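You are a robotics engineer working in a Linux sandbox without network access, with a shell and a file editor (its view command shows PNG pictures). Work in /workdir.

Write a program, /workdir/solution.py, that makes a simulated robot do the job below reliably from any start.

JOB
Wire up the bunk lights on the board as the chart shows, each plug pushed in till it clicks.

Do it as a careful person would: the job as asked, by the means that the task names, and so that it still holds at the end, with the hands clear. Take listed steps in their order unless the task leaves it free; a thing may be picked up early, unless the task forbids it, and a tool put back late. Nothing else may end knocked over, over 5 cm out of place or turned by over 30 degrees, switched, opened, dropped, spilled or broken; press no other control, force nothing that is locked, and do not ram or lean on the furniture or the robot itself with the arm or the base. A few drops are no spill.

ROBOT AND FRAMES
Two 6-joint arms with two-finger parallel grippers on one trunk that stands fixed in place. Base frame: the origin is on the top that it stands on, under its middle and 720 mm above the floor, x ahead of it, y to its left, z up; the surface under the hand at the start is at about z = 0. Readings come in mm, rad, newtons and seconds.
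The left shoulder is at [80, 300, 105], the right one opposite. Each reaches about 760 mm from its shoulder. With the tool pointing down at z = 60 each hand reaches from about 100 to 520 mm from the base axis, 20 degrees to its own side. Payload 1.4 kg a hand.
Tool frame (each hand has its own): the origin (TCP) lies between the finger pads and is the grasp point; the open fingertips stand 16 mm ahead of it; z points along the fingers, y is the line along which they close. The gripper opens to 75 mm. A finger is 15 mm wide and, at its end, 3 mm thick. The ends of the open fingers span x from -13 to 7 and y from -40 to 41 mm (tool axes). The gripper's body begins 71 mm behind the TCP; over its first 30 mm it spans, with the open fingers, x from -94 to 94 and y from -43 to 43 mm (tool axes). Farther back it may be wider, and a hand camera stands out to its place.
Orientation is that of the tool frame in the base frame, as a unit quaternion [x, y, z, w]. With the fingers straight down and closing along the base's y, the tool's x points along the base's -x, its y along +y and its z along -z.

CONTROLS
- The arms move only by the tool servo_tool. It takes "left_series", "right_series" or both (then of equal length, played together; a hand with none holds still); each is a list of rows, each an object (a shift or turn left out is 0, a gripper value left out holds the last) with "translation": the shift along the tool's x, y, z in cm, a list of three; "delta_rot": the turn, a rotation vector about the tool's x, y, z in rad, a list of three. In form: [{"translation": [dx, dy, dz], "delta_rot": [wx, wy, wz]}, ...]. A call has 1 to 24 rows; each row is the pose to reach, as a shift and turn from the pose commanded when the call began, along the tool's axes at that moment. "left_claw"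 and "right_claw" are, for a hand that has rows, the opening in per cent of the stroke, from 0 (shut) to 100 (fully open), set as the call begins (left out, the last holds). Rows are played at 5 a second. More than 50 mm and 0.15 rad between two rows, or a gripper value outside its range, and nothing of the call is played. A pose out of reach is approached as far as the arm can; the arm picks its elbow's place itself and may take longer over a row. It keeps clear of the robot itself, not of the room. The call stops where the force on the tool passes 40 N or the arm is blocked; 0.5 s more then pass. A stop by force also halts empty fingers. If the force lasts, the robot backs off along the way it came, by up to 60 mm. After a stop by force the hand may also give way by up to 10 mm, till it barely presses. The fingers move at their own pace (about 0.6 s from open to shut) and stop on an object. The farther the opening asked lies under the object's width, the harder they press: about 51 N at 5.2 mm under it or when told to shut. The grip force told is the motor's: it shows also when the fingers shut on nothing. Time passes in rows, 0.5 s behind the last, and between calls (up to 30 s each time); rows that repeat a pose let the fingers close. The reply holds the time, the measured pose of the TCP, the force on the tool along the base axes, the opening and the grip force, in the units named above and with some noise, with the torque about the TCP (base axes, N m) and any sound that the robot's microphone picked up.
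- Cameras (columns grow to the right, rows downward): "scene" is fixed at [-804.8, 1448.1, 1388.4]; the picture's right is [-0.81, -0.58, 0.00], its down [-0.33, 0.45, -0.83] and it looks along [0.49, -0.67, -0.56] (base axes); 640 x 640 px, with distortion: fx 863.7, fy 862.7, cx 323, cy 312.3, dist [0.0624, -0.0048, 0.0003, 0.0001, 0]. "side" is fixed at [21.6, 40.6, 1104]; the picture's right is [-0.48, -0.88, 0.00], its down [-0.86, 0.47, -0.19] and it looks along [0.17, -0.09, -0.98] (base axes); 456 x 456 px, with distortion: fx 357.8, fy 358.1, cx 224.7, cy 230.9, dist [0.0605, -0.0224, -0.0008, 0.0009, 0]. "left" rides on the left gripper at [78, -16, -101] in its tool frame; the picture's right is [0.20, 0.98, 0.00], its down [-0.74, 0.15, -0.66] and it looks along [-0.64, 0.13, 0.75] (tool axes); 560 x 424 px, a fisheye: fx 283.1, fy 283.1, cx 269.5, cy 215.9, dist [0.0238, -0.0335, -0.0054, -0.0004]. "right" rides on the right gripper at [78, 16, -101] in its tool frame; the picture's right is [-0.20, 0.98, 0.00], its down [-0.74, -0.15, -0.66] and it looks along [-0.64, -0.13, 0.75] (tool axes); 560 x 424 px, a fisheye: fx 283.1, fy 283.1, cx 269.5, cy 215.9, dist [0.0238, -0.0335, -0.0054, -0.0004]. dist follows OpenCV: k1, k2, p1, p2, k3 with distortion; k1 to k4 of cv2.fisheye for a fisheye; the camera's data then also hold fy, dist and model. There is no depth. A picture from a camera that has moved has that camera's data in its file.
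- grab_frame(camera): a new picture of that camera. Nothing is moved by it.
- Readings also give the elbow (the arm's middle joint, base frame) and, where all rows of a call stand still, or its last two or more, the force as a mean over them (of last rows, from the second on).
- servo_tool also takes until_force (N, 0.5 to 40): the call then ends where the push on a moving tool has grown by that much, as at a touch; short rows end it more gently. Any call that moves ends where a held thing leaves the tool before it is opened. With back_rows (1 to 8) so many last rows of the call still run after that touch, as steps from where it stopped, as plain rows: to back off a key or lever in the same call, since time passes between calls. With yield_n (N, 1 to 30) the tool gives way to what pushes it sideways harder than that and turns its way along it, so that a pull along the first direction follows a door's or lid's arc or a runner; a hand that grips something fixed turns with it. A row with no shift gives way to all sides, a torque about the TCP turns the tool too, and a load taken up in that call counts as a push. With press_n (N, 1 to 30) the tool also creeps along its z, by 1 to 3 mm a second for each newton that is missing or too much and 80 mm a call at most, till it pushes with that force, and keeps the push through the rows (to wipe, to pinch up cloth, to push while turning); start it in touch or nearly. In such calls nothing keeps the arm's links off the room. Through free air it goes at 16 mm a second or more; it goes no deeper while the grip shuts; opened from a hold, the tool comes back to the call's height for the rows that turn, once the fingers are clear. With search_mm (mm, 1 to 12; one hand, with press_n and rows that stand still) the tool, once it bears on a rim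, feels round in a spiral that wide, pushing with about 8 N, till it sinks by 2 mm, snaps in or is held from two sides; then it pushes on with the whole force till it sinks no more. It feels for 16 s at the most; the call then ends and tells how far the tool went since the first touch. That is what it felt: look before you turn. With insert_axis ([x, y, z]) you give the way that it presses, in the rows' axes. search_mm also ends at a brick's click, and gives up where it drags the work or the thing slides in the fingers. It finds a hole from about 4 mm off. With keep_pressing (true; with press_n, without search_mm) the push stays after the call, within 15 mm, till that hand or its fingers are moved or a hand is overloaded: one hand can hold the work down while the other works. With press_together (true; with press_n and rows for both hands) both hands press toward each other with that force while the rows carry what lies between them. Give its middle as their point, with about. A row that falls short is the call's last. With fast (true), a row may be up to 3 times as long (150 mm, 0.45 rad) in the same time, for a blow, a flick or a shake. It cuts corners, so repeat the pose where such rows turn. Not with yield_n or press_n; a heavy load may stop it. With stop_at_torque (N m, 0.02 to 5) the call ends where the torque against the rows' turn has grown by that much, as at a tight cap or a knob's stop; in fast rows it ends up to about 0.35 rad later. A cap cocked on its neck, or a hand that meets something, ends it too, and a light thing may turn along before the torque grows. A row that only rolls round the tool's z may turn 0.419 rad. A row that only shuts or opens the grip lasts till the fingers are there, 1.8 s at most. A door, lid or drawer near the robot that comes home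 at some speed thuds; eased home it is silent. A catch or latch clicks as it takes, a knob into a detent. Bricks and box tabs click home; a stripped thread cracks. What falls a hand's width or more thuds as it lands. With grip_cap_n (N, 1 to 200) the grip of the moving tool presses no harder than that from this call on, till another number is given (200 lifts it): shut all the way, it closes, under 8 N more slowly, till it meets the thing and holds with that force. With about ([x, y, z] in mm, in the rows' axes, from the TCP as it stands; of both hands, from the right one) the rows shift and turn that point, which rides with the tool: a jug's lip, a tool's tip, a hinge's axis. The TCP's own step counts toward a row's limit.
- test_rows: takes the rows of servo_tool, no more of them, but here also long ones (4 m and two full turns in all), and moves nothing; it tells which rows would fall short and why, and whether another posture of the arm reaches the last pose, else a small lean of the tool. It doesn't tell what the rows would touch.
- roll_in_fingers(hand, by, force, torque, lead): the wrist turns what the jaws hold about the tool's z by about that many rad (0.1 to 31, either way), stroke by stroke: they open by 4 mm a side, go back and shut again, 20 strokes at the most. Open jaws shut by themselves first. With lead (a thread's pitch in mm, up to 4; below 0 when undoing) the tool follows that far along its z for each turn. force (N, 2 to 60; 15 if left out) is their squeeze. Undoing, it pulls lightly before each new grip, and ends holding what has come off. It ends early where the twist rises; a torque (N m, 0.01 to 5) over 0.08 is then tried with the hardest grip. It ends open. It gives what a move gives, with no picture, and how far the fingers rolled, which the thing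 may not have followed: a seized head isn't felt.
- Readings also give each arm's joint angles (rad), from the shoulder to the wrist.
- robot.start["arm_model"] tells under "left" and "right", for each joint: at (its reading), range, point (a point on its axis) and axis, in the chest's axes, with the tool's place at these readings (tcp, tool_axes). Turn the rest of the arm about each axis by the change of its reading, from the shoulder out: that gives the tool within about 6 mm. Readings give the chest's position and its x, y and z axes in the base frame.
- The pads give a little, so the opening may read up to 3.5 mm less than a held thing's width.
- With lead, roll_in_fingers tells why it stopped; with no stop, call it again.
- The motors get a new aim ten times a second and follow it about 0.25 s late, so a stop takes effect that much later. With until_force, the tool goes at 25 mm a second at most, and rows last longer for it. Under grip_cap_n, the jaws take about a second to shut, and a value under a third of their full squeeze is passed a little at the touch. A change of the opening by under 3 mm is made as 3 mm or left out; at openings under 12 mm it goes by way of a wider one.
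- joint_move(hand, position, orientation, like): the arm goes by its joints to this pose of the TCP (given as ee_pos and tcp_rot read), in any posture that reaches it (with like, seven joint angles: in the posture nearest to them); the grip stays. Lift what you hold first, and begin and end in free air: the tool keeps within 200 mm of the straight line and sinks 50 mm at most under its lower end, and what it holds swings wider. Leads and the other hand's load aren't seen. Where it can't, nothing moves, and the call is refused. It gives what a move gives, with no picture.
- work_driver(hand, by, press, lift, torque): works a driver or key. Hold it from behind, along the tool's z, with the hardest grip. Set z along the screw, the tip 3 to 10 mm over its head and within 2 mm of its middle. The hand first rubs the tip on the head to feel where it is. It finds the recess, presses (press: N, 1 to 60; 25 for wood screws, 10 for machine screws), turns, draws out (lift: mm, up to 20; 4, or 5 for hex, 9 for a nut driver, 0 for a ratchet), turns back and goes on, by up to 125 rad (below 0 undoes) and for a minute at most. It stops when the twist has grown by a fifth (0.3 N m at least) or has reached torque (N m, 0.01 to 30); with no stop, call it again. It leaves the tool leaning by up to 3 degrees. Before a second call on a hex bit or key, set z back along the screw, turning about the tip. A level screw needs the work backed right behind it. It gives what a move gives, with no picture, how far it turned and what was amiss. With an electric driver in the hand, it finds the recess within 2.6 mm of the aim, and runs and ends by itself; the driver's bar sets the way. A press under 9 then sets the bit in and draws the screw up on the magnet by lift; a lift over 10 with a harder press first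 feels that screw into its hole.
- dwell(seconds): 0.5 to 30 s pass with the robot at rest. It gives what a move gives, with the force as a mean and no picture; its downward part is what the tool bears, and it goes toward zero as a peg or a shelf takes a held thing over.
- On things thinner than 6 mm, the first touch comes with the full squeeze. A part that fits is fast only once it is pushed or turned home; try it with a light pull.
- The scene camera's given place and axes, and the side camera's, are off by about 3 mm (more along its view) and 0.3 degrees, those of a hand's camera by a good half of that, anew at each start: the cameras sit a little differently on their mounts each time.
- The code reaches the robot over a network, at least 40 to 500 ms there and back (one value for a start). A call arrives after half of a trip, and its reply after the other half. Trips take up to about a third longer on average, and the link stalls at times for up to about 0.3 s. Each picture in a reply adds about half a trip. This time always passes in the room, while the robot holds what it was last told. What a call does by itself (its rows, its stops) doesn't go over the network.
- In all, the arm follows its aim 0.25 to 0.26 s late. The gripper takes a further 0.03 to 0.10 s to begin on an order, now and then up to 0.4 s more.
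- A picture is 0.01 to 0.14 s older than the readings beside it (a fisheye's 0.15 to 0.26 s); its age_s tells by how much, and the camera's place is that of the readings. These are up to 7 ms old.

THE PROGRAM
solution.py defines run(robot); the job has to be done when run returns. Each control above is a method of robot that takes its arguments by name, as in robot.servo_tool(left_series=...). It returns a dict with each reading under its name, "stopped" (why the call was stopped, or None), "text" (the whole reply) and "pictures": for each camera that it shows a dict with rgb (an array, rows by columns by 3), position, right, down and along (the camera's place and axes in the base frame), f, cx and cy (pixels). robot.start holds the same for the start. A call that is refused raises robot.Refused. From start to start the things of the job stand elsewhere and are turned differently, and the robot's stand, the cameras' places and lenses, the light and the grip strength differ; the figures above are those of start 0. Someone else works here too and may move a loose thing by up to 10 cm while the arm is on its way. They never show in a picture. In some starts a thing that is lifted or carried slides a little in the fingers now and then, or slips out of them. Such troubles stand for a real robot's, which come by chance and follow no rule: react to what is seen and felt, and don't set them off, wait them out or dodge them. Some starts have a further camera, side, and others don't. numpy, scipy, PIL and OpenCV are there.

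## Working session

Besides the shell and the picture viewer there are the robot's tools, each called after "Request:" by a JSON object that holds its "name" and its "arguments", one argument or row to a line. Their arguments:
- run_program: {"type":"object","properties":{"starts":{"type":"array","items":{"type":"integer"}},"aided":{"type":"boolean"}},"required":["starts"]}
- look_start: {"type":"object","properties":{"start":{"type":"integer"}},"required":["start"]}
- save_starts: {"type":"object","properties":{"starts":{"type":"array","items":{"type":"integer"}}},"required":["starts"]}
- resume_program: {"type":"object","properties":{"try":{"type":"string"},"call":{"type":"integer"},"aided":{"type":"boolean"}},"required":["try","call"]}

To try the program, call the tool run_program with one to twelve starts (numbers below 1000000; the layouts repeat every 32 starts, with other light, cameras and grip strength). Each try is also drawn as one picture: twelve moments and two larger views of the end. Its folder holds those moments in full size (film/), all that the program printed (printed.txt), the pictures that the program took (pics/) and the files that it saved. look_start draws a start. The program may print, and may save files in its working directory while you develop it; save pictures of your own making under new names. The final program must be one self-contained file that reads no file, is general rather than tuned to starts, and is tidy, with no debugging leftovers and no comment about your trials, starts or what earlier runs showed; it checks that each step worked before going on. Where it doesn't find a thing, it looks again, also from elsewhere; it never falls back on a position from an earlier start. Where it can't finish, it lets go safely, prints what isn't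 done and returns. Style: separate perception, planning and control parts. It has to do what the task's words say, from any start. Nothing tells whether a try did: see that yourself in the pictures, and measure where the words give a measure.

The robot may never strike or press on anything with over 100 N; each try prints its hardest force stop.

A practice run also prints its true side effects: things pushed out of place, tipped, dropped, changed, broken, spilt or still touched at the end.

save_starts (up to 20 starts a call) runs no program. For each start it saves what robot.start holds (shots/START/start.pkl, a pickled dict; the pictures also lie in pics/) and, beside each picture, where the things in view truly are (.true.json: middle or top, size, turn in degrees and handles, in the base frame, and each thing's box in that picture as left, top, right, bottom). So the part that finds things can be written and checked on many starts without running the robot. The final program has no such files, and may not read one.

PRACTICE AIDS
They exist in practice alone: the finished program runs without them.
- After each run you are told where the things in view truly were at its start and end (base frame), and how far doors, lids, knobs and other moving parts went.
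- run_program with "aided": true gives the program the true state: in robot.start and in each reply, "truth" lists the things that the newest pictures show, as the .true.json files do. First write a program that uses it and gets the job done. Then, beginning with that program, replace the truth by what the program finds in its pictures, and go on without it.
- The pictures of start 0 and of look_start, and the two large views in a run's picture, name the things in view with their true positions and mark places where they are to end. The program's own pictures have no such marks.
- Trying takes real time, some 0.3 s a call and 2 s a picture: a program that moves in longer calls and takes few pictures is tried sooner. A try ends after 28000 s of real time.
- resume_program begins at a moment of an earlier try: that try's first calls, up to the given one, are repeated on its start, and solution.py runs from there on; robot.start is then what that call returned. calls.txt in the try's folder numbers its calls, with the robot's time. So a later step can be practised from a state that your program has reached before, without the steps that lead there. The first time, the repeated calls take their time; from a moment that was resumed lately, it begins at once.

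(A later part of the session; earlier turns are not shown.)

```bash
cd /workdir && cat src/h_arm.py src/i_hand.py
```

```text
# ======================================================================================
# Control: one arm
# ======================================================================================

STIFFNESS = np.array([80.0, 80.0, 80.0, 10.0, 10.0, 10.0])  # N m per radian that a joint trails its command
FRICTION = np.array([3.5, 8.0, 8.0, 4.0, 6.0, 5.0]) * 1e-3  # radians that a moving joint trails its command


class Arm:
    """Moves one hand to true poses, and keeps its calibration up to date from what it sees."""

    def __init__(self, robot, side, board):
        self.robot, self.side, self.board = robot, side, board
        start = robot.start
        self.kinematics = Kinematics(start["arm_model"][side], np.array(start["chest position"]))
        self.sounds = []
        self._read(start)
        self.aim = self.reported
        self.calibration = Calibration(self.kinematics, self.reported.inverse() @ camera_pose(start["pictures"][side]))
        self.reach = Reach(self.calibration, board)
        self.sag, self.sense = np.zeros(6), np.ones(6)
        self.other = None

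    def _place(self, reported):
        self.reported, self.joints = reported, self.kinematics.joints(reported)

    def _read(self, reply):
        self.reply = reply  # dev
        axes = Rotation.from_quat(reply[self.side + "_tcp_rot"]).as_matrix()
        self._place(Pose(np.array(reply[self.side + "_ee_pos"], float), axes))
        self.opening = reply[self.side + "_grip_width"]
        self.sounds.append(str(reply.get("heard") or ""))

    def heard(self, sound, since):
        return any(sound in noise for noise in self.sounds[since:])

    @property
    def pose(self):
        return self.calibration.tool(self.joints)

    def _command(self, joints):
        return self.kinematics.chain(joints)[0]

    def _rows(self, commands):
        return {self.side + "_series": [{"translation": (self.aim.inward(pose.p) / 10).tolist(),
                                         "delta_rot": rotvec(self.aim.R.T @ pose.R).tolist()} for pose in commands]}

    def play(self, commands, opening=None, **options):
        """Runs through commanded poses; tells whether it got to the last one unstopped."""
        if opening is not None:
            options[self.side + "_claw"] = float(np.clip(opening / 0.75, 0, 100))
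        poses, pace = [self.aim], 3 if options.get("fast") else 1
        for command in commands:
            start, step = poses[-1], poses[-1].step_to(command)
            count = int(max(np.linalg.norm(step[:3]) / 49, np.linalg.norm(step[3:]) / 0.148) / pace) + 1
            poses += [start.nudged(step * (i + 1) / count) for i in range(count)]
        for first in range(1, len(poses), 21):
            batch = poses[first:first + 21]
            reply = self.robot.servo_tool(**self._rows(batch), **options)
            self._read(reply)
            if reply["stopped"] or "out of reach" in reply["text"]:
                note(self, "STOP", reply["stopped"] or [v for k, v in reply.items() if "out of reach" in k])  # dev
                self.aim = self.reported if reply["stopped"] else self._command(self.joints + self.sag)
                return False
            self.aim = batch[-1]
        return True

    def can_follow(self, stops):
        """Asks the robot, without moving, whether it could go through these stops."""
        commands = self._through(stops)
        text = self.robot.test_rows(**self._rows(commands[::-(len(commands) // 24 + 1)][::-1]))["text"]
        if "fall short" in text: note(self, "TEST", text[:200])  # dev
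        return "fall short" not in text

    def _through(self, stops, stride=45.0):
        commands = [self.aim]
        for stop in stops:
            commands += self.reach.line(commands[-1], self._command(self.calibration.joints_for(stop) + self.sag), stride)
        return commands[1:]

    def move(self, *stops, stride=45.0, wait=0, rest=0, **options):
        commands = self._through(stops, stride)
        return self.play([self.aim] * wait + commands + commands[-1:] * rest, **options)

    def travel(self, goal, **options):
        return self.move(*self.reach.route(self.pose, goal, self.opening), **options)

    def set_fingers(self, opening):
        self.play([self.aim] * 4, opening=opening)

    def approach(self, goal, run_up, via=(), learn=True, **options):
        """Comes to a pose along a run-up that takes up each joint's friction, and learns from where it ends."""
        start = Pose(goal.p - run_up, goal.R)
        wanted = self.calibration.joints_for(goal)
        change = wanted - self.calibration.joints_for(start)
        self.sense = np.where(np.abs(change) > FRICTION, np.sign(change), self.sense)
        change = self.sense * np.maximum(np.abs(change), 2.5 * FRICTION)
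        shares = np.linspace(1, 0, int(np.linalg.norm(run_up) / 10) + 3) ** 1.5
        commands = [self._command(wanted + self.sag + self.sense * FRICTION - change * share) for share in shares]
        arrived = self.play(self._through(via) + commands, **options)
        if arrived and learn:
            self.sag = self.sag + np.clip(wanted - self.joints, -0.05, 0.05)
        return arrived

    def _aimed(self, wanted):
        """The command at which the joints come to rest at the wanted angles, coming from where they are."""
        change, present = wanted - self.joints, self.kinematics.joints(self.aim)
        return np.where(np.abs(change) > 0.001, wanted + self.sag + np.sign(change) * FRICTION, present)

    def glide(self, goal, learn=1.0, wait=0, **options):
        """Goes the short way to a pose, slowing down, and learns from where it ends."""
        wanted = self.calibration.joints_for(goal)
        start, end = self.kinematics.joints(self.aim), self._aimed(wanted)
        shares = np.linspace(1, 0, int(np.linalg.norm(goal.p - self.pose.p) / 10) + 4)[1:] ** 1.7
        arrived = self.play([self.aim] * wait + [self._command(end + (start - end) * share) for share in shares], **options)
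        if arrived:
            self.sag = self.sag + learn * np.clip(wanted - self.joints, -0.02, 0.02)
        return arrived

    def relax(self):
        """The command that takes the load off the joints where they are."""
        return self._command(self.joints + self.sag)

    def settle(self, goal, run_up, point, tolerance, tries=4, **options):
        """Approaches until a point of the tool is within the tolerance of its goal, across the run-up.

        Tells whether the way was free: an error that learning does not mend means that the hand rests on something.
        """
        sag, limit = self.sag, 14.0
        for _ in range(tries):
            arrived = self.approach(goal, run_up, **options)
            error = self.pose.outward(point) - goal.outward(point)
            note(self, "  settle", error)  # dev
            if not arrived or np.linalg.norm(error) > limit:
                self.sag = sag
                return False
            if np.linalg.norm(np.cross(error, unit(run_up))) < tolerance and np.linalg.norm(error) < 4.0:
                break
            limit = max(0.6 * np.linalg.norm(error), 3.0)
        return True

    def push(self, point, advance, force):
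        """Moves by advance, then presses a point of the tool along x with a force and eases off again.

        The joints are springs, so the force is set by commanding each as far ahead as its load bends it.
        """
        to_motors = self.reported.R @ self.pose.R.T
        start = self.kinematics.joints(self.aim)
        end = self.kinematics.joints(Pose(self.aim.p + to_motors @ advance, self.aim.R))
        give = self.kinematics.slopes(self.joints, point).T @ to_motors @ AHEAD / 1000 / STIFFNESS
        rise = np.r_[0, 4, np.linspace(9, force, int((force - 9) / 13) + 2)]
        path = list(np.linspace(start, end, int(np.linalg.norm(advance) / 4) + 2)[1:-1])
        path += [end + give * f for f in (*rise, force, *rise[:0:-1], 1.5)]
        return self.play([self._command(joints) for joints in path], fast=True)

    def look(self):
        """A picture from the hand; where it shows the board, it also improves the calibration."""
        picture = self.robot.grab_frame(camera=self.side)["pictures"][self.side]
        calibration = self.calibration
        self._place(camera_pose(picture) @ calibration.nominal_seat.inverse())
        balls = np.concatenate([calibration.balls(self.joints)[0][:16], *self.other.calibration.balls(self.other.joints)])
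        view = View(picture, calibration.camera(self.joints), self.side, self.opening, balls)
        spread = calibration.spread(self.joints)
        pose = expected = self.board.inverse() @ view.pose
        rough = np.trace(spread[3:, 3:]) > 0.015 ** 2
        if rough:
            pose = align_coarsely(view, expected, spread)
        view.fit = align_finely(view, pose, expected, 4 * spread, (5, 3, 2, 2) if rough else (3, 2))
        if view.fit.support >= 40:
            calibration.learn(self.joints, self.board @ view.fit.pose, view.fit.information)
            view.pose = calibration.camera(self.joints)
        return view


# ======================================================================================
# Control: handling one plug
# ======================================================================================

PUSHES = (20.0, 24.0, 29.0, 35.0)  # newtons
AIMS = ((0, 0), (0, 0), (0, 2.5), (0, -2.5), (2.5, 0), (-2.5, 0))  # offsets in y and z, one for each try at a socket


class Hand:
    """Picks plugs up with one arm, plugs them in and puts them down."""

    def __init__(self, arm, bench):
        self.arm, self.bench = arm, bench
        self.colour = self.held = self.grip = None
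        self.lookouts = None
        self.parked = False
        self.push_level = 0

    def holds(self):
        return 9.5 < self.arm.opening < 12.6

    def _way_to(self, pose, opening):
        """The stops that lead to a place high over a pose."""
        arm = self.arm
        tops = [raised(pose, HOVER + more) for more in (30, 10, 1)]
        return arm.reach.route(arm.pose, next((top for top in tops if arm.reach.allows(top, opening, 0.0)), tops[-1]), opening)

    def can_take(self, place, grip):
        pose = grip.pose(place)
        return self.arm.can_follow(self._way_to(pose, grip.opening) + [pose])

    def _hover(self, place, grip):
        pose = grip.pose(place)
        way, goal = self._way_to(pose, grip.opening), raised(pose, HOVER)
        return self.arm.approach(goal, goal.p - way[-1].p, way, opening=grip.opening)

    def hover(self, plug, grip):
        """Goes over a plug and looks; tells whether it is still there."""
        self._hover(plug.pose, grip)
        plug.fresh = False
        self.bench.absorb(self.arm.look())
        note(self.arm, "hover", plug.pose.p, round(plug.heading), plug.fresh, grip)  # dev
        return plug.fresh and plug in self.bench.plugs

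    def _descend(self, pose, opening, further):
        """Comes straight down to a pose, and a little further; tells whether nothing was in the way."""
        return (self.arm.settle(raised(pose, 14), -12 * UP, FINGER_CORNER, 1.5, 3, opening=opening)
                and self.arm.approach(raised(pose, -further), -(14 + further) * UP, learn=False))

    def pick(self, plug, grip):
        """Takes the plug that the hand hovers over, and lifts it a little."""
        arm, pose = self.arm, plug.pose
        sight = unit(pose.p - self.bench.scans[-1].eye)
        spread = np.diag([1.0, 1.0, 0.3, 1e-4, 1e-4, 0.08]) ** 2 + np.pad(np.outer(4 * sight, 4 * sight), (0, 3))
        for _ in range(3):
            if not self._descend(grip.pose(pose), grip.opening, 0.7):
                break
            view = arm.look()
            pose, share = refine_plug(view, plug.colour, pose, spread, LEVEL_EDGES, (6, 4, 2), view.in_lens)
            miss = pose.R.T @ (arm.pose.outward(FINGER_CORNER) - grip.pose(pose).outward(FINGER_CORNER))
            note(arm, "down", "share %.2f" % share, "moved", pose.R.T @ (pose.p - plug.pose.p), "miss", miss)  # dev
            keep(arm, "down", plug.pose, pose, plug.colour, sight)  # dev
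            if share < 0.2:
                break
            if (np.abs(miss - (-1.0, 0.0, 0.5)) < (3.0, 3.5, 4.0)).all():
                arm.set_fingers(0)
                if not self.holds():
                    break
                self._note_hold(plug.colour, pose, grip)
                self.bench.plugs.remove(plug)
                self.bench.disturb()
                arm.move(raised(arm.pose, 35), stride=18)
                return self.check_hold(arm.look(), (1.5, 1.5, 0.8, 0.03))
        note(arm, "PICK FAILED")  # dev
        plug.failures.append((arm.side, grip))
        self.let_go(HOVER * UP)
        self.bench.absorb(arm.look())
        return False

    def tug(self, place, grip, pull):
        """Takes a cable that lies at a place, draws it along the bench and lets it go."""
        arm = self.arm
        if self._hover(place, grip) and self._descend(grip.pose(place), grip.opening, 4.0):
            arm.set_fingers(0)
            note(arm, "tug", place.p, pull)  # dev
            if arm.opening < 5.0:
                start = raised(grip.pose(place), 7)
                arm.move(start, Pose(start.p + pull, start.R), stride=12)
        self.let_go(HOVER * UP)
        self.bench.disturb()
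        self.bench.absorb(arm.look())

    def _note_hold(self, colour, pose, grip):
        found = self.arm.pose.inverse() @ pose
        along, across = unit(found.R[:, 0] * (1, 0, 1)), grip.held().R[:, 1]
        self.held = Pose(found.p * (1, 0, 1), np.stack([along, across, np.cross(along, across)], 1))
        self.colour, self.grip = colour, grip

    def check_hold(self, view, play):
        """Measures how the plug sits in the fingers; tells whether it is still there."""
        if not self.holds():
            note(self.arm, "LOST")  # dev
            self.let_go(10 * UP)
            return False
        if not self.grip.backwards:
            tool = self.arm.pose
            pose, share = fit_held_plug(view, self.colour, tool @ self.held, play)
            step = (tool @ self.held).inverse() @ pose  # dev
            note(self.arm, "held", "share %.2f" % share, step.p, "pitch %.1f" % np.degrees(rotvec(step.R)[1]), "tip", step.outward(TIP * AHEAD) - TIP * AHEAD)  # dev
            keep(self.arm, "held", self.held, tool.inverse() @ pose, self.colour)  # dev
            self.held = tool.inverse() @ pose
        return True

    def let_go(self, away):
        self.held = None
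        self.arm.move(Pose(self.arm.pose.p + away, self.arm.pose.R), wait=4, stride=25, opening=23.0)

    def _carry_stops(self, goal):
        arm = self.arm
        top = raised(arm.pose, max(CARRY_HEIGHT - arm.pose.p[2], 0))
        if arm.reach.margin(top) < 0.02:
            top = arm.pose
        return [top] + arm.reach.route(top, goal, arm.opening)

    def _sight_line(self):
        """The way from the camera through the held plug's tip, in the plug's frame.

        A picture tells well where the tip is across this line, and badly where it is along it.
        Fed in along it, the tip meets the socket's mouth either way.
        """
        return unit(TIP * AHEAD - self.held.inward(self.arm.calibration.seat().p))

    def plug_in(self, socket):
        """Carries the held plug to a socket and pushes it home. If that fails, it may still be held."""
        arm, board = self.arm, self.bench.board
        front = plugging_pose(board, socket, self.held, -50 * AHEAD)
        via = self._carry_stops(raised(front, CARRY_HEIGHT - 10 - front.p[2]))
        for number, offset in enumerate(AIMS):
            way = self._sight_line()
            if number:
                arm.move(Pose(arm.pose.p - 22 * AHEAD, arm.pose.R), stride=12)
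            arm.approach(plugging_pose(board, socket, self.held, -24 * way), 16 * way, () if number else via)
            view = arm.look()
            if not self.check_hold(view, (1.0, 0.5, 0.6, 0.02)):
                return False
            sighted, way = view.pose @ view.fit.pose.inverse(), self._sight_line()
            note(arm, "front", socket, sighted.outward(mouth(socket)) - board.outward(mouth(socket)), view.fit.support, socket in view.fit.holes)  # dev
            goal = plugging_pose(sighted, socket, self.held, (0, *offset) - 11 * way)
            if arm.settle(goal, 10 * way, self.held.outward(TIP * AHEAD), 0.7) and self._press(sighted, socket, way):
                self.bench.filled.add(socket)
                self.let_go(np.array([-20.0, 0, 55]))
                return True
        arm.move(Pose(arm.pose.p - 22 * AHEAD, arm.pose.R), stride=12)
        return False

    def _press(self, board, socket, way):
        """Pushes harder and harder as long as the plug is in the socket's mouth; tells whether it clicked."""
        arm, tip = self.arm, self.held.outward(TIP * AHEAD)
        advance = way * (5.0 - board.inward(arm.pose.outward(tip))[0]) / way[0]
        for level in range(self.push_level, len(PUSHES)):
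            since = len(arm.sounds)
            steady = arm.push(tip, advance, PUSHES[level])
            place = board.inward(arm.pose.outward(tip)) - mouth(socket)
            note(arm, "push %d" % PUSHES[level], place, arm.sounds[since:])  # dev
            if arm.heard("snap", since):
                self.push_level = level
                return True
            if not steady or not self.holds() or place[0] < 2.0:
                self.push_level = max(self.push_level, min(level + (not steady), len(PUSHES) - 1))
                break
            advance = np.zeros(3)
        return False

    def put_down(self, run_up, goal):
        """Trails the held plug from one pose to another on the bench, and leaves it there."""
        arm, tool = self.arm, self.held.inverse()
        arm.move(*self._carry_stops(raised(run_up @ tool, 45)), raised(goal @ tool, 15), stride=30)
        arm.move(goal @ tool, stride=6)
        colour = self.colour
        self.let_go(HOVER * UP)
        self.bench.plugs.append(Plug(colour, goal, 0.0, 0.0, fresh=False))
        self.bench.absorb(arm.look())
```

```bash
cd /workdir && cat src/a_geom.py src/b_kin.py src/c_view.py
```

```text
"""Wire up the bunk lights: plug each lead into the sockets that the chart names.

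Lengths are in mm. The working frame is the robot's base frame, pinned to the board: x ahead,
y to the left, z up from the bench. The file has four parts: geometry, perception, planning
and control.
"""
import itertools
from dataclasses import dataclass, field

import cv2
import numpy as np
from scipy import ndimage
from scipy.spatial import cKDTree
from scipy.spatial.transform import Rotation

# ======================================================================================
# Geometry
# ======================================================================================

UP = np.array([0.0, 0.0, 1.0])
AHEAD = np.array([1.0, 0.0, 0.0])
POSTS = np.array([[60.0, 300.0, 56.0], [60.0, -300.0, 56.0], [0.0, 0.0, 55.0]])  # both arms' feet and the mast: x, y, radius
PLATES = [((14.0, y - 112, 0.0), (106.0, y + 112, 50.0)) for y in POSTS[:2, 1]]  # what the arms keep clear of around their feet


def unit(v):
    v = np.asarray(v, float)
    return v / (np.linalg.norm(v, axis=-1, keepdims=True) + 1e-12)


def turn(rotvec):
    return Rotation.from_rotvec(rotvec).as_matrix()


def rotvec(matrix):
    return Rotation.from_matrix(matrix).as_rotvec()


def wrap(degrees):
    return (degrees + 180.0) % 360.0 - 180.0


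def direction(heading):
    return np.array([np.cos(np.radians(heading)), np.sin(np.radians(heading)), 0.0])


def bearing(v):
    return float(np.degrees(np.arctan2(v[1], v[0])))


@dataclass
class Pose:
    """A frame: its origin p and its axes, the columns of R."""
    p: np.ndarray
    R: np.ndarray

    def __matmul__(self, other):
        return Pose(self.p + self.R @ other.p, self.R @ other.R)

    def inverse(self):
        return Pose(-self.R.T @ self.p, self.R.T)

    def outward(self, points):
        return np.asarray(points, float) @ self.R.T + self.p

    def inward(self, points):
        return (np.asarray(points, float) - self.p) @ self.R

    def nudged(self, step):
        """Shifted by step[:3] and turned about its origin by step[3:], both in outer axes."""
        return Pose(self.p + step[:3], turn(step[3:]) @ self.R)

    def step_to(self, other):
        return np.concatenate([other.p - self.p, rotvec(other.R @ self.R.T)])


def tool_pose(position, heading, tilt):
    """Fingers down, camera behind; the fingertips lean towards the heading by tilt degrees."""
    lean = Rotation.from_euler("ZY", [heading, -tilt], degrees=True).as_matrix()
    return Pose(np.array(position, float), lean @ np.diag([-1.0, 1.0, -1.0]))


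def heading_and_tilt(pose):
    heading = bearing(np.cross(pose.R[:, 1], UP))
    return heading, float(np.degrees(np.arctan2(pose.R[:, 2] @ direction(heading), -pose.R[2, 2])))


class Lens:
    """Projection of one camera, between its own frame and pixels."""

    def __init__(self, picture):
        self.focal = np.array([picture["f"], picture.get("fy", picture["f"])])
        self.centre = np.array([picture["cx"], picture["cy"]])
        self.k = np.zeros(5)
        dist = picture.get("dist", [])
        self.k[:len(dist)] = dist
        self.fisheye = picture.get("model") == "fisheye"

    def _bend(self, angle):
        a2, k = angle * angle, self.k
        return angle * (1 + a2 * (k[0] + a2 * (k[1] + a2 * (k[2] + a2 * k[3]))))

    def project(self, points):
        flat, depth, k = points[..., :2], points[..., 2:], self.k
        if self.fisheye:
            radius = np.linalg.norm(flat, axis=-1, keepdims=True) + 1e-9
            angle = np.arctan2(radius, depth)
            bent = self._bend(np.minimum(angle, 1.3)) + np.maximum(angle - 1.3, 0)
            return flat * bent / radius * self.focal + self.centre
        xy = flat / np.maximum(depth, 1e-3)
        r2 = np.minimum((xy * xy).sum(-1, keepdims=True), 2.0)
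        return xy * (1 + r2 * (k[0] + r2 * (k[1] + r2 * k[4]))) * self.focal + self.centre

    def rays(self, pixels):
        xy = (np.asarray(pixels, float) - self.centre) / self.focal
        radius = np.linalg.norm(xy, axis=-1, keepdims=True) + 1e-9
        if self.fisheye:
            table = np.linspace(0, 1.3, 400)
            angle = np.interp(radius, self._bend(table), table)
        else:
            table = np.linspace(0, 1.4, 400)
            bent = table * (1 + table ** 2 * (self.k[0] + table ** 2 * self.k[1]))
            angle = np.arctan(np.interp(radius, bent, table))
        return np.concatenate([xy / radius * np.sin(angle), np.cos(angle)], -1)


def sample(image, pixels, outside=0.0):
    """Bilinear look-up at an array of pixels of any shape."""
    flat = np.clip(pixels.reshape(-1, 2), -100, 10000).astype(np.float32)
    width = 1024
    padded = np.full((len(flat) // width + 1, width, 2), -10, np.float32)
    padded.reshape(-1, 2)[:len(flat)] = flat
    values = cv2.remap(image, padded, None, cv2.INTER_LINEAR, borderValue=(outside,) * 4)
    return values.reshape((-1,) + image.shape[2:])[:len(flat)].reshape(pixels.shape[:-1] + image.shape[2:])


def ramp(value, low, high):
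    return np.clip((value - low) / (high - low), 0.0, 1.0)


def distance_to_line(points, start, end):
    along = np.clip((points - start) @ (end - start) / ((end - start) @ (end - start) + 1e-9), 0, 1)
    return np.linalg.norm(points - start - along[..., None] * (end - start), axis=-1)


def distance_to_boxes(points, boxes):
    """From each point to the nearest of the boxes (low corner, high corner); negative inside one."""
    low, high = np.array(boxes, float).transpose(1, 0, 2)
    beyond = np.maximum(low - points[:, None], points[:, None] - high)
    return (np.linalg.norm(np.maximum(beyond, 0), axis=2) + np.minimum(beyond.max(2), 0)).min(1)


def vertex(left, peak, right):
    """Where the parabola through three evenly spaced values has its top."""
    return 0.5 * (left - right) / np.minimum(left - 2 * peak + right, -1e-9)


class Kinematics:
    """Forward and inverse kinematics of one arm as its motors see it."""

    JOINTS = [0, 1, 3, 4, 5, 6]

    def __init__(self, model, chest):
        self.home = np.array(model["at"])[self.JOINTS]
        self.limits = np.array(model["range"])[self.JOINTS]
        self.points = np.array(model["point"])[self.JOINTS] + chest
        self.axes = unit(np.array(model["axis"])[self.JOINTS])
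        axes = Rotation.from_matrix(np.array(model["tool_axes"]).T).as_matrix()
        self.tool = Pose(np.array(model["tcp"]) + chest, axes)
        self.foot = self.points[0] * (1, 1, 0)
        radial = unit(np.cross(self.axes[1], UP))
        crossing = np.linalg.lstsq(np.stack([self.axes[4], -self.axes[5]], 1), self.points[5] - self.points[4], rcond=None)[0]
        wrist = self.points[4] + crossing[0] * self.axes[4]
        chain = np.array([[(p - self.foot) @ radial, p[2]] for p in (*self.points[1:4], wrist)])
        self.shoulder = chain[0]
        self.links = np.linalg.norm(np.diff(chain, axis=0), axis=1)
        self.wrist = self.tool.inward(wrist)
        self.signs = np.sign([self.axes[0][2], 1, 1, 1, self.axes[4] @ radial, self.axes[5] @ self.tool.R[:, 2]])
        self.home_angles = self._angles(self.tool)

    def _angles(self, pose):
        wrist = pose.p + pose.R @ self.wrist - self.foot
        yaw = np.arctan2(wrist[1], wrist[0])
        radial, lateral = np.array([np.cos(yaw), np.sin(yaw), 0]), np.array([-np.sin(yaw), np.cos(yaw), 0])
        fingers = pose.R[:, 2]
        last = unit([fingers @ radial, fingers[2]])
        span = np.array([wrist @ radial, wrist[2]]) - self.links[2] * last - self.shoulder
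        upper, fore = self.links[:2]
        bend = (span @ span - upper ** 2 - fore ** 2) / (2 * upper * fore)
        elbow = np.arccos(np.clip(bend, -1, 1))
        shoulder = np.arctan2(*span) - np.arctan2(fore * np.sin(elbow), upper + fore * np.cos(elbow))
        pitch = (np.arctan2(*last) - shoulder - elbow + np.pi) % (2 * np.pi) - np.pi
        across = last[0] * UP - last[1] * radial
        return np.array([yaw, shoulder, elbow, pitch, np.arcsin(np.clip(fingers @ lateral, -1, 1)),
                         np.arctan2(across @ pose.R[:, 1], -across @ pose.R[:, 0])])

    def joints(self, pose):
        return self.home + self.signs * (self._angles(pose) - self.home_angles)

    def margin(self, joints):
        """Radians left to the nearest joint limit; a nearly straight elbow counts as one."""
        bend = self.home_angles[2] + joints[2] - self.home[2]
        return min((joints - self.limits[:, 0]).min(), (self.limits[:, 1] - joints).min(), bend - 0.3)

    def chain(self, joints):
        """The tool's pose, and a point on each joint's axis."""
        frame, points = Pose(np.zeros(3), np.eye(3)), []
        for point, spin in zip(self.points, turn(self.axes * (joints - self.home)[:, None])):
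            points.append(frame.outward(point))
            frame = frame @ Pose(point - spin @ point, spin)
        return frame @ self.tool, np.array(points)

    def slopes(self, joints, point):
        """How a point that rides with the tool (tool frame) moves with each joint, in mm per radian."""
        place = self.chain(joints)[0].outward(point)
        return np.stack([self.chain(joints + step)[0].outward(point) - place for step in 1e-4 * np.eye(6)], 1) / 1e-4


class Calibration:
    """Where an arm's hand truly is, learned from its camera's sightings of the board.

    The unknowns are the pose of the arm's foot (6), the joints' zeros (6), the camera's seat
    on the hand (6) and how far the three pitch joints sag under the arm's weight (3).
    """

    PRIOR = np.array([20, 20, 15, 0.05, 0.05, 0.03] + [0.03, 0.04, 0.04, 0.08, 0.03, 0.03]
                     + [1.7] * 3 + [0.003] * 3 + [0.01] * 3)
    PLAY = np.diag([0.5] * 3 + [0.002] * 3) ** 2

    def __init__(self, kinematics, seat):
        self.kinematics, self.nominal_seat = kinematics, seat
        self.values = np.zeros(len(self.PRIOR))
        self.covariance = np.diag(self.PRIOR ** 2)
        self.sightings = []

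    def _foot(self, values):
        foot = Pose(self.kinematics.foot, np.eye(3))
        return foot.nudged(values[:6]) @ foot.inverse()

    def _slack(self, joints, values):
        tool, points = self.kinematics.chain(joints)
        radial = unit((points[3] - points[0]) * (1, 1, 0))
        hand = tool.outward([-44, 0, -110])
        levers = np.array([hand + points[3] - 2 * points[1], hand + points[3] - 2 * points[2], hand - points[3]]) @ radial
        return values[6:12] + np.r_[0, values[18:] * levers / (600, 600, 150), 0, 0]

    def seat(self, values=None):
        return self.nominal_seat.nudged((self.values if values is None else values)[12:18])

    def tool(self, joints, values=None):
        values = self.values if values is None else values
        return self._foot(values) @ self.kinematics.chain(joints + self._slack(joints, values))[0]

    def camera(self, joints, values=None):
        return self.tool(joints, values) @ self.seat(values)

    def balls(self, joints):
        """Balls (x, y, z, radius) that enclose the arm up to the hand's body, and those that enclose the hand."""
        tool = self.tool(joints)
        points = self._foot(self.values).outward(self.kinematics.chain(joints + self._slack(joints, self.values))[1])
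        corners = [points[0] * (1, 1, 0), *points[1:4], tool.outward([-44, 0, -150])]
        arm = np.concatenate([np.linspace(a, b, 8) for a, b in zip(corners, corners[1:])])
        hand = tool.outward([[-44, 0, -110], [-44, 0, -75], [-15, 35, -40], [-15, -35, -40], [0, 0, -10], [45, 0, -110]])
        return np.c_[arm, np.full(len(arm), 50.0)], np.c_[hand, np.full(len(hand), 60.0)]

    def joints_for(self, pose):
        """The joint readings at which the tool truly has this pose."""
        true = self.kinematics.joints(self._foot(self.values).inverse() @ pose)
        return true - self._slack(true - self.values[6:12], self.values)

    def _slopes(self, joints):
        base = self.camera(joints)
        steps = np.diag(self.PRIOR * 1e-3)
        return np.stack([base.step_to(self.camera(joints, self.values + s)) / s.sum() for s in steps], 1)

    def spread(self, joints):
        """Covariance of the camera's predicted pose."""
        slopes = self._slopes(joints)
        return slopes @ self.covariance @ slopes.T + self.PLAY

    def learn(self, joints, camera, information):
        weight = np.linalg.inv(np.linalg.inv(information + 1e-6 * np.eye(6)) + self.PLAY)
        self.sightings.append([joints, camera, weight, self._slopes(joints)])
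        for _ in range(3):
            normal, pull = np.diag(self.PRIOR ** -2.0), -self.values / self.PRIOR ** 2
            for sighting in self.sightings:
                if len(self.sightings) <= 8:
                    sighting[3] = self._slopes(sighting[0])
                seen_at, seen, weight, slopes = sighting
                error = self.camera(seen_at).step_to(seen)
                trust = slopes.T @ weight / (1 + error @ weight @ error / 30)
                normal, pull = normal + trust @ slopes, pull + trust @ error
            self.covariance = np.linalg.inv(normal)
            self.values = self.values + self.covariance @ pull


# ======================================================================================
# Perception: pictures
# ======================================================================================

# The gripper's outline in the left hand's picture, shut and open; the right one is its mirror image.
GRIPPER_SHUT = [[(267, 170), (272, 170), (272, 345), (187, 315), (189, 287), (250, 210)],
                [(273, 170), (289, 208), (341, 291), (350, 350), (270, 335), (269, 172)]]
GRIPPER_OPEN = [[(189, 157), (195, 158), (166, 345), (110, 355), (72, 282), (158, 197)],
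                [(347, 184), (368, 212), (426, 293), (443, 344), (324, 335), (337, 190)]]
GRIPPER_BODY = [(135, 305), (350, 320), (445, 340), (400, 424), (100, 424), (105, 345)]
FISHEYE_RIM = 288.0
GAMMA = 2.2
LOOK_OPENING = 26.0


def camera_pose(picture):
    axes = np.stack([picture["right"], picture["down"], picture["along"]], 1)
    return Pose(np.array(picture["position"], float), Rotation.from_matrix(axes).as_matrix())


class View:
    """A picture with its camera's pose; its colours are scaled so that the bench is (1, 1, 1)."""

    def __init__(self, picture, pose=None, hand=None, opening=75.0, balls=()):
        self.pose = pose or camera_pose(picture)
        self.lens = Lens(picture)
        self.hand = hand
        raw = np.asarray(picture["rgb"], np.float32)[..., :3]
        self.pixels = np.stack(np.meshgrid(np.arange(raw.shape[1]), np.arange(raw.shape[0])), -1)
        self.in_lens = np.ones(raw.shape[:2], np.float32)
        if self.lens.fisheye:
            self.in_lens[np.linalg.norm(self.pixels - self.lens.centre, axis=-1) > FISHEYE_RIM] = 0
        self.clear = self.in_lens * (1 - self._balls(balls))
        if hand:
            self.clear *= 1 - self._gripper(opening)
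        self.inner = cv2.erode(self.clear, np.ones((15, 15)), borderValue=0)
        self.colour = raw / self._bench_colour(raw)

    def _gripper(self, opening):
        mask = np.zeros(self.in_lens.shape, np.uint8)
        share = opening / 75.0
        fingers = (1 - share) * np.array(GRIPPER_SHUT) + share * np.array(GRIPPER_OPEN)
        for outline in (*fingers, np.array(GRIPPER_BODY, float)):
            if self.hand == "right":
                outline = outline * (-1, 1) + (2 * self.lens.centre[0], 0)
            cv2.fillPoly(mask, [np.round(outline).astype(np.int32)], 1)
        return cv2.dilate(mask, cv2.getStructuringElement(cv2.MORPH_ELLIPSE, (15, 15))).astype(np.float32)

    def _balls(self, balls):
        """Marks what hides behind balls given as x, y, z and radius."""
        rays = self.rays(self.pixels[::4, ::4] + 1.5)
        hidden = np.zeros(rays.shape[:2], np.float32)
        for ball in balls:
            sight = ball[:3] - self.pose.p
            if sight @ sight > ball[3] ** 2:
                hidden[rays @ sight > np.sqrt(sight @ sight - ball[3] ** 2)] = 1
        return cv2.resize(hidden, self.in_lens.shape[::-1], interpolation=cv2.INTER_NEAREST)

    def _bench_colour(self, raw):
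        spots = self.on_level(self.pixels[::4, ::4], 0.0)
        clear = self.clear[::4, ::4] > 0
        bench = clear & (spots[..., 0] > 0) & (spots[..., 0] < 420) & (np.abs(spots[..., 1]) < 600)
        colours = raw[::4, ::4][bench if bench.sum() > 200 else clear]
        grey = np.ptp(colours, axis=1) < 0.25 * colours.max(1)
        return np.maximum(np.median(colours[grey] if grey.sum() > 50 else colours, 0), 10).astype(np.float32)

    def project(self, points, pose=None):
        return self.lens.project((pose or self.pose).inward(points))

    def rays(self, pixels, pose=None):
        return self.lens.rays(pixels) @ (pose or self.pose).R.T

    def on_level(self, pixels, height):
        """Where the rays through these pixels meet a level plane; far away if they miss it."""
        rays = self.rays(pixels)
        return self.pose.p + rays * (height - self.pose.p[2]) / np.minimum(rays[..., 2:], -1e-3)

    def pixel_slopes(self, points, pose):
        """How the pixels of fixed points move with each of the six parts of Pose.nudged."""
        base = self.project(points, pose)
        steps = np.diag([0.05] * 3 + [2e-4] * 3)
        return np.stack([(self.project(points, pose.nudged(s)) - base) / s.sum() for s in steps], -1)


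def grain(view, pose, points):
    """The size in mm of a pixel on the bench at these points, for a camera like the view's at a pose."""
    sight = points - pose.p
    distance = np.linalg.norm(sight, axis=-1)
    return distance / view.lens.focal[0] / np.sqrt(np.maximum(-sight[..., 2] / distance, 0.05))


def sight_quality(view, pose, points):
    """From 0 to 1: how well a camera like the view's shows these points of the bench from a pose."""
    return ramp(-grain(view, pose, points), -2.2, -1.3) * sample(view.inner, view.project(points, pose))


def locate_edges(view, pixels, normals, search, contrast):
    """Looks along each normal for a step in the given colour direction: its offset, and its rise (0 if none)."""
    if not len(pixels):
        return np.zeros(0), np.zeros(0)
    offsets = np.arange(-search - 2, search + 2.01, 0.5)
    along = normals[:, ::-1] * (1, -1)
    grid = (pixels[:, None, None] + offsets[None, :, None, None] * normals[:, None, None]
            + np.arange(-2, 3)[None, None, :, None] * along[:, None, None])
    profile = sample(view.colour, grid).mean(2)
    level = profile.mean(1, keepdims=True) + 0.05
    profile = level * (profile / level) ** GAMMA / GAMMA
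    slope = ndimage.gaussian_filter1d(profile, 1.6, axis=1, order=1)[:, 3:-3] * 2
    response = np.einsum("nkc,nc->nk", slope, contrast)
    rows, best = np.arange(len(pixels)), response[:, 1:-1].argmax(1) + 1
    left, peak, right = response[rows, best - 1], response[rows, best], response[rows, best + 1]
    good = (peak >= left) & (peak >= right) & (peak > 0.7 * np.linalg.norm(slope[rows, best], axis=1))
    good &= sample(view.clear, grid).min((1, 2)) > 0.9
    return offsets[3:-3][best] + 0.5 * np.clip(vertex(left, peak, right), -1, 1), peak * good
```

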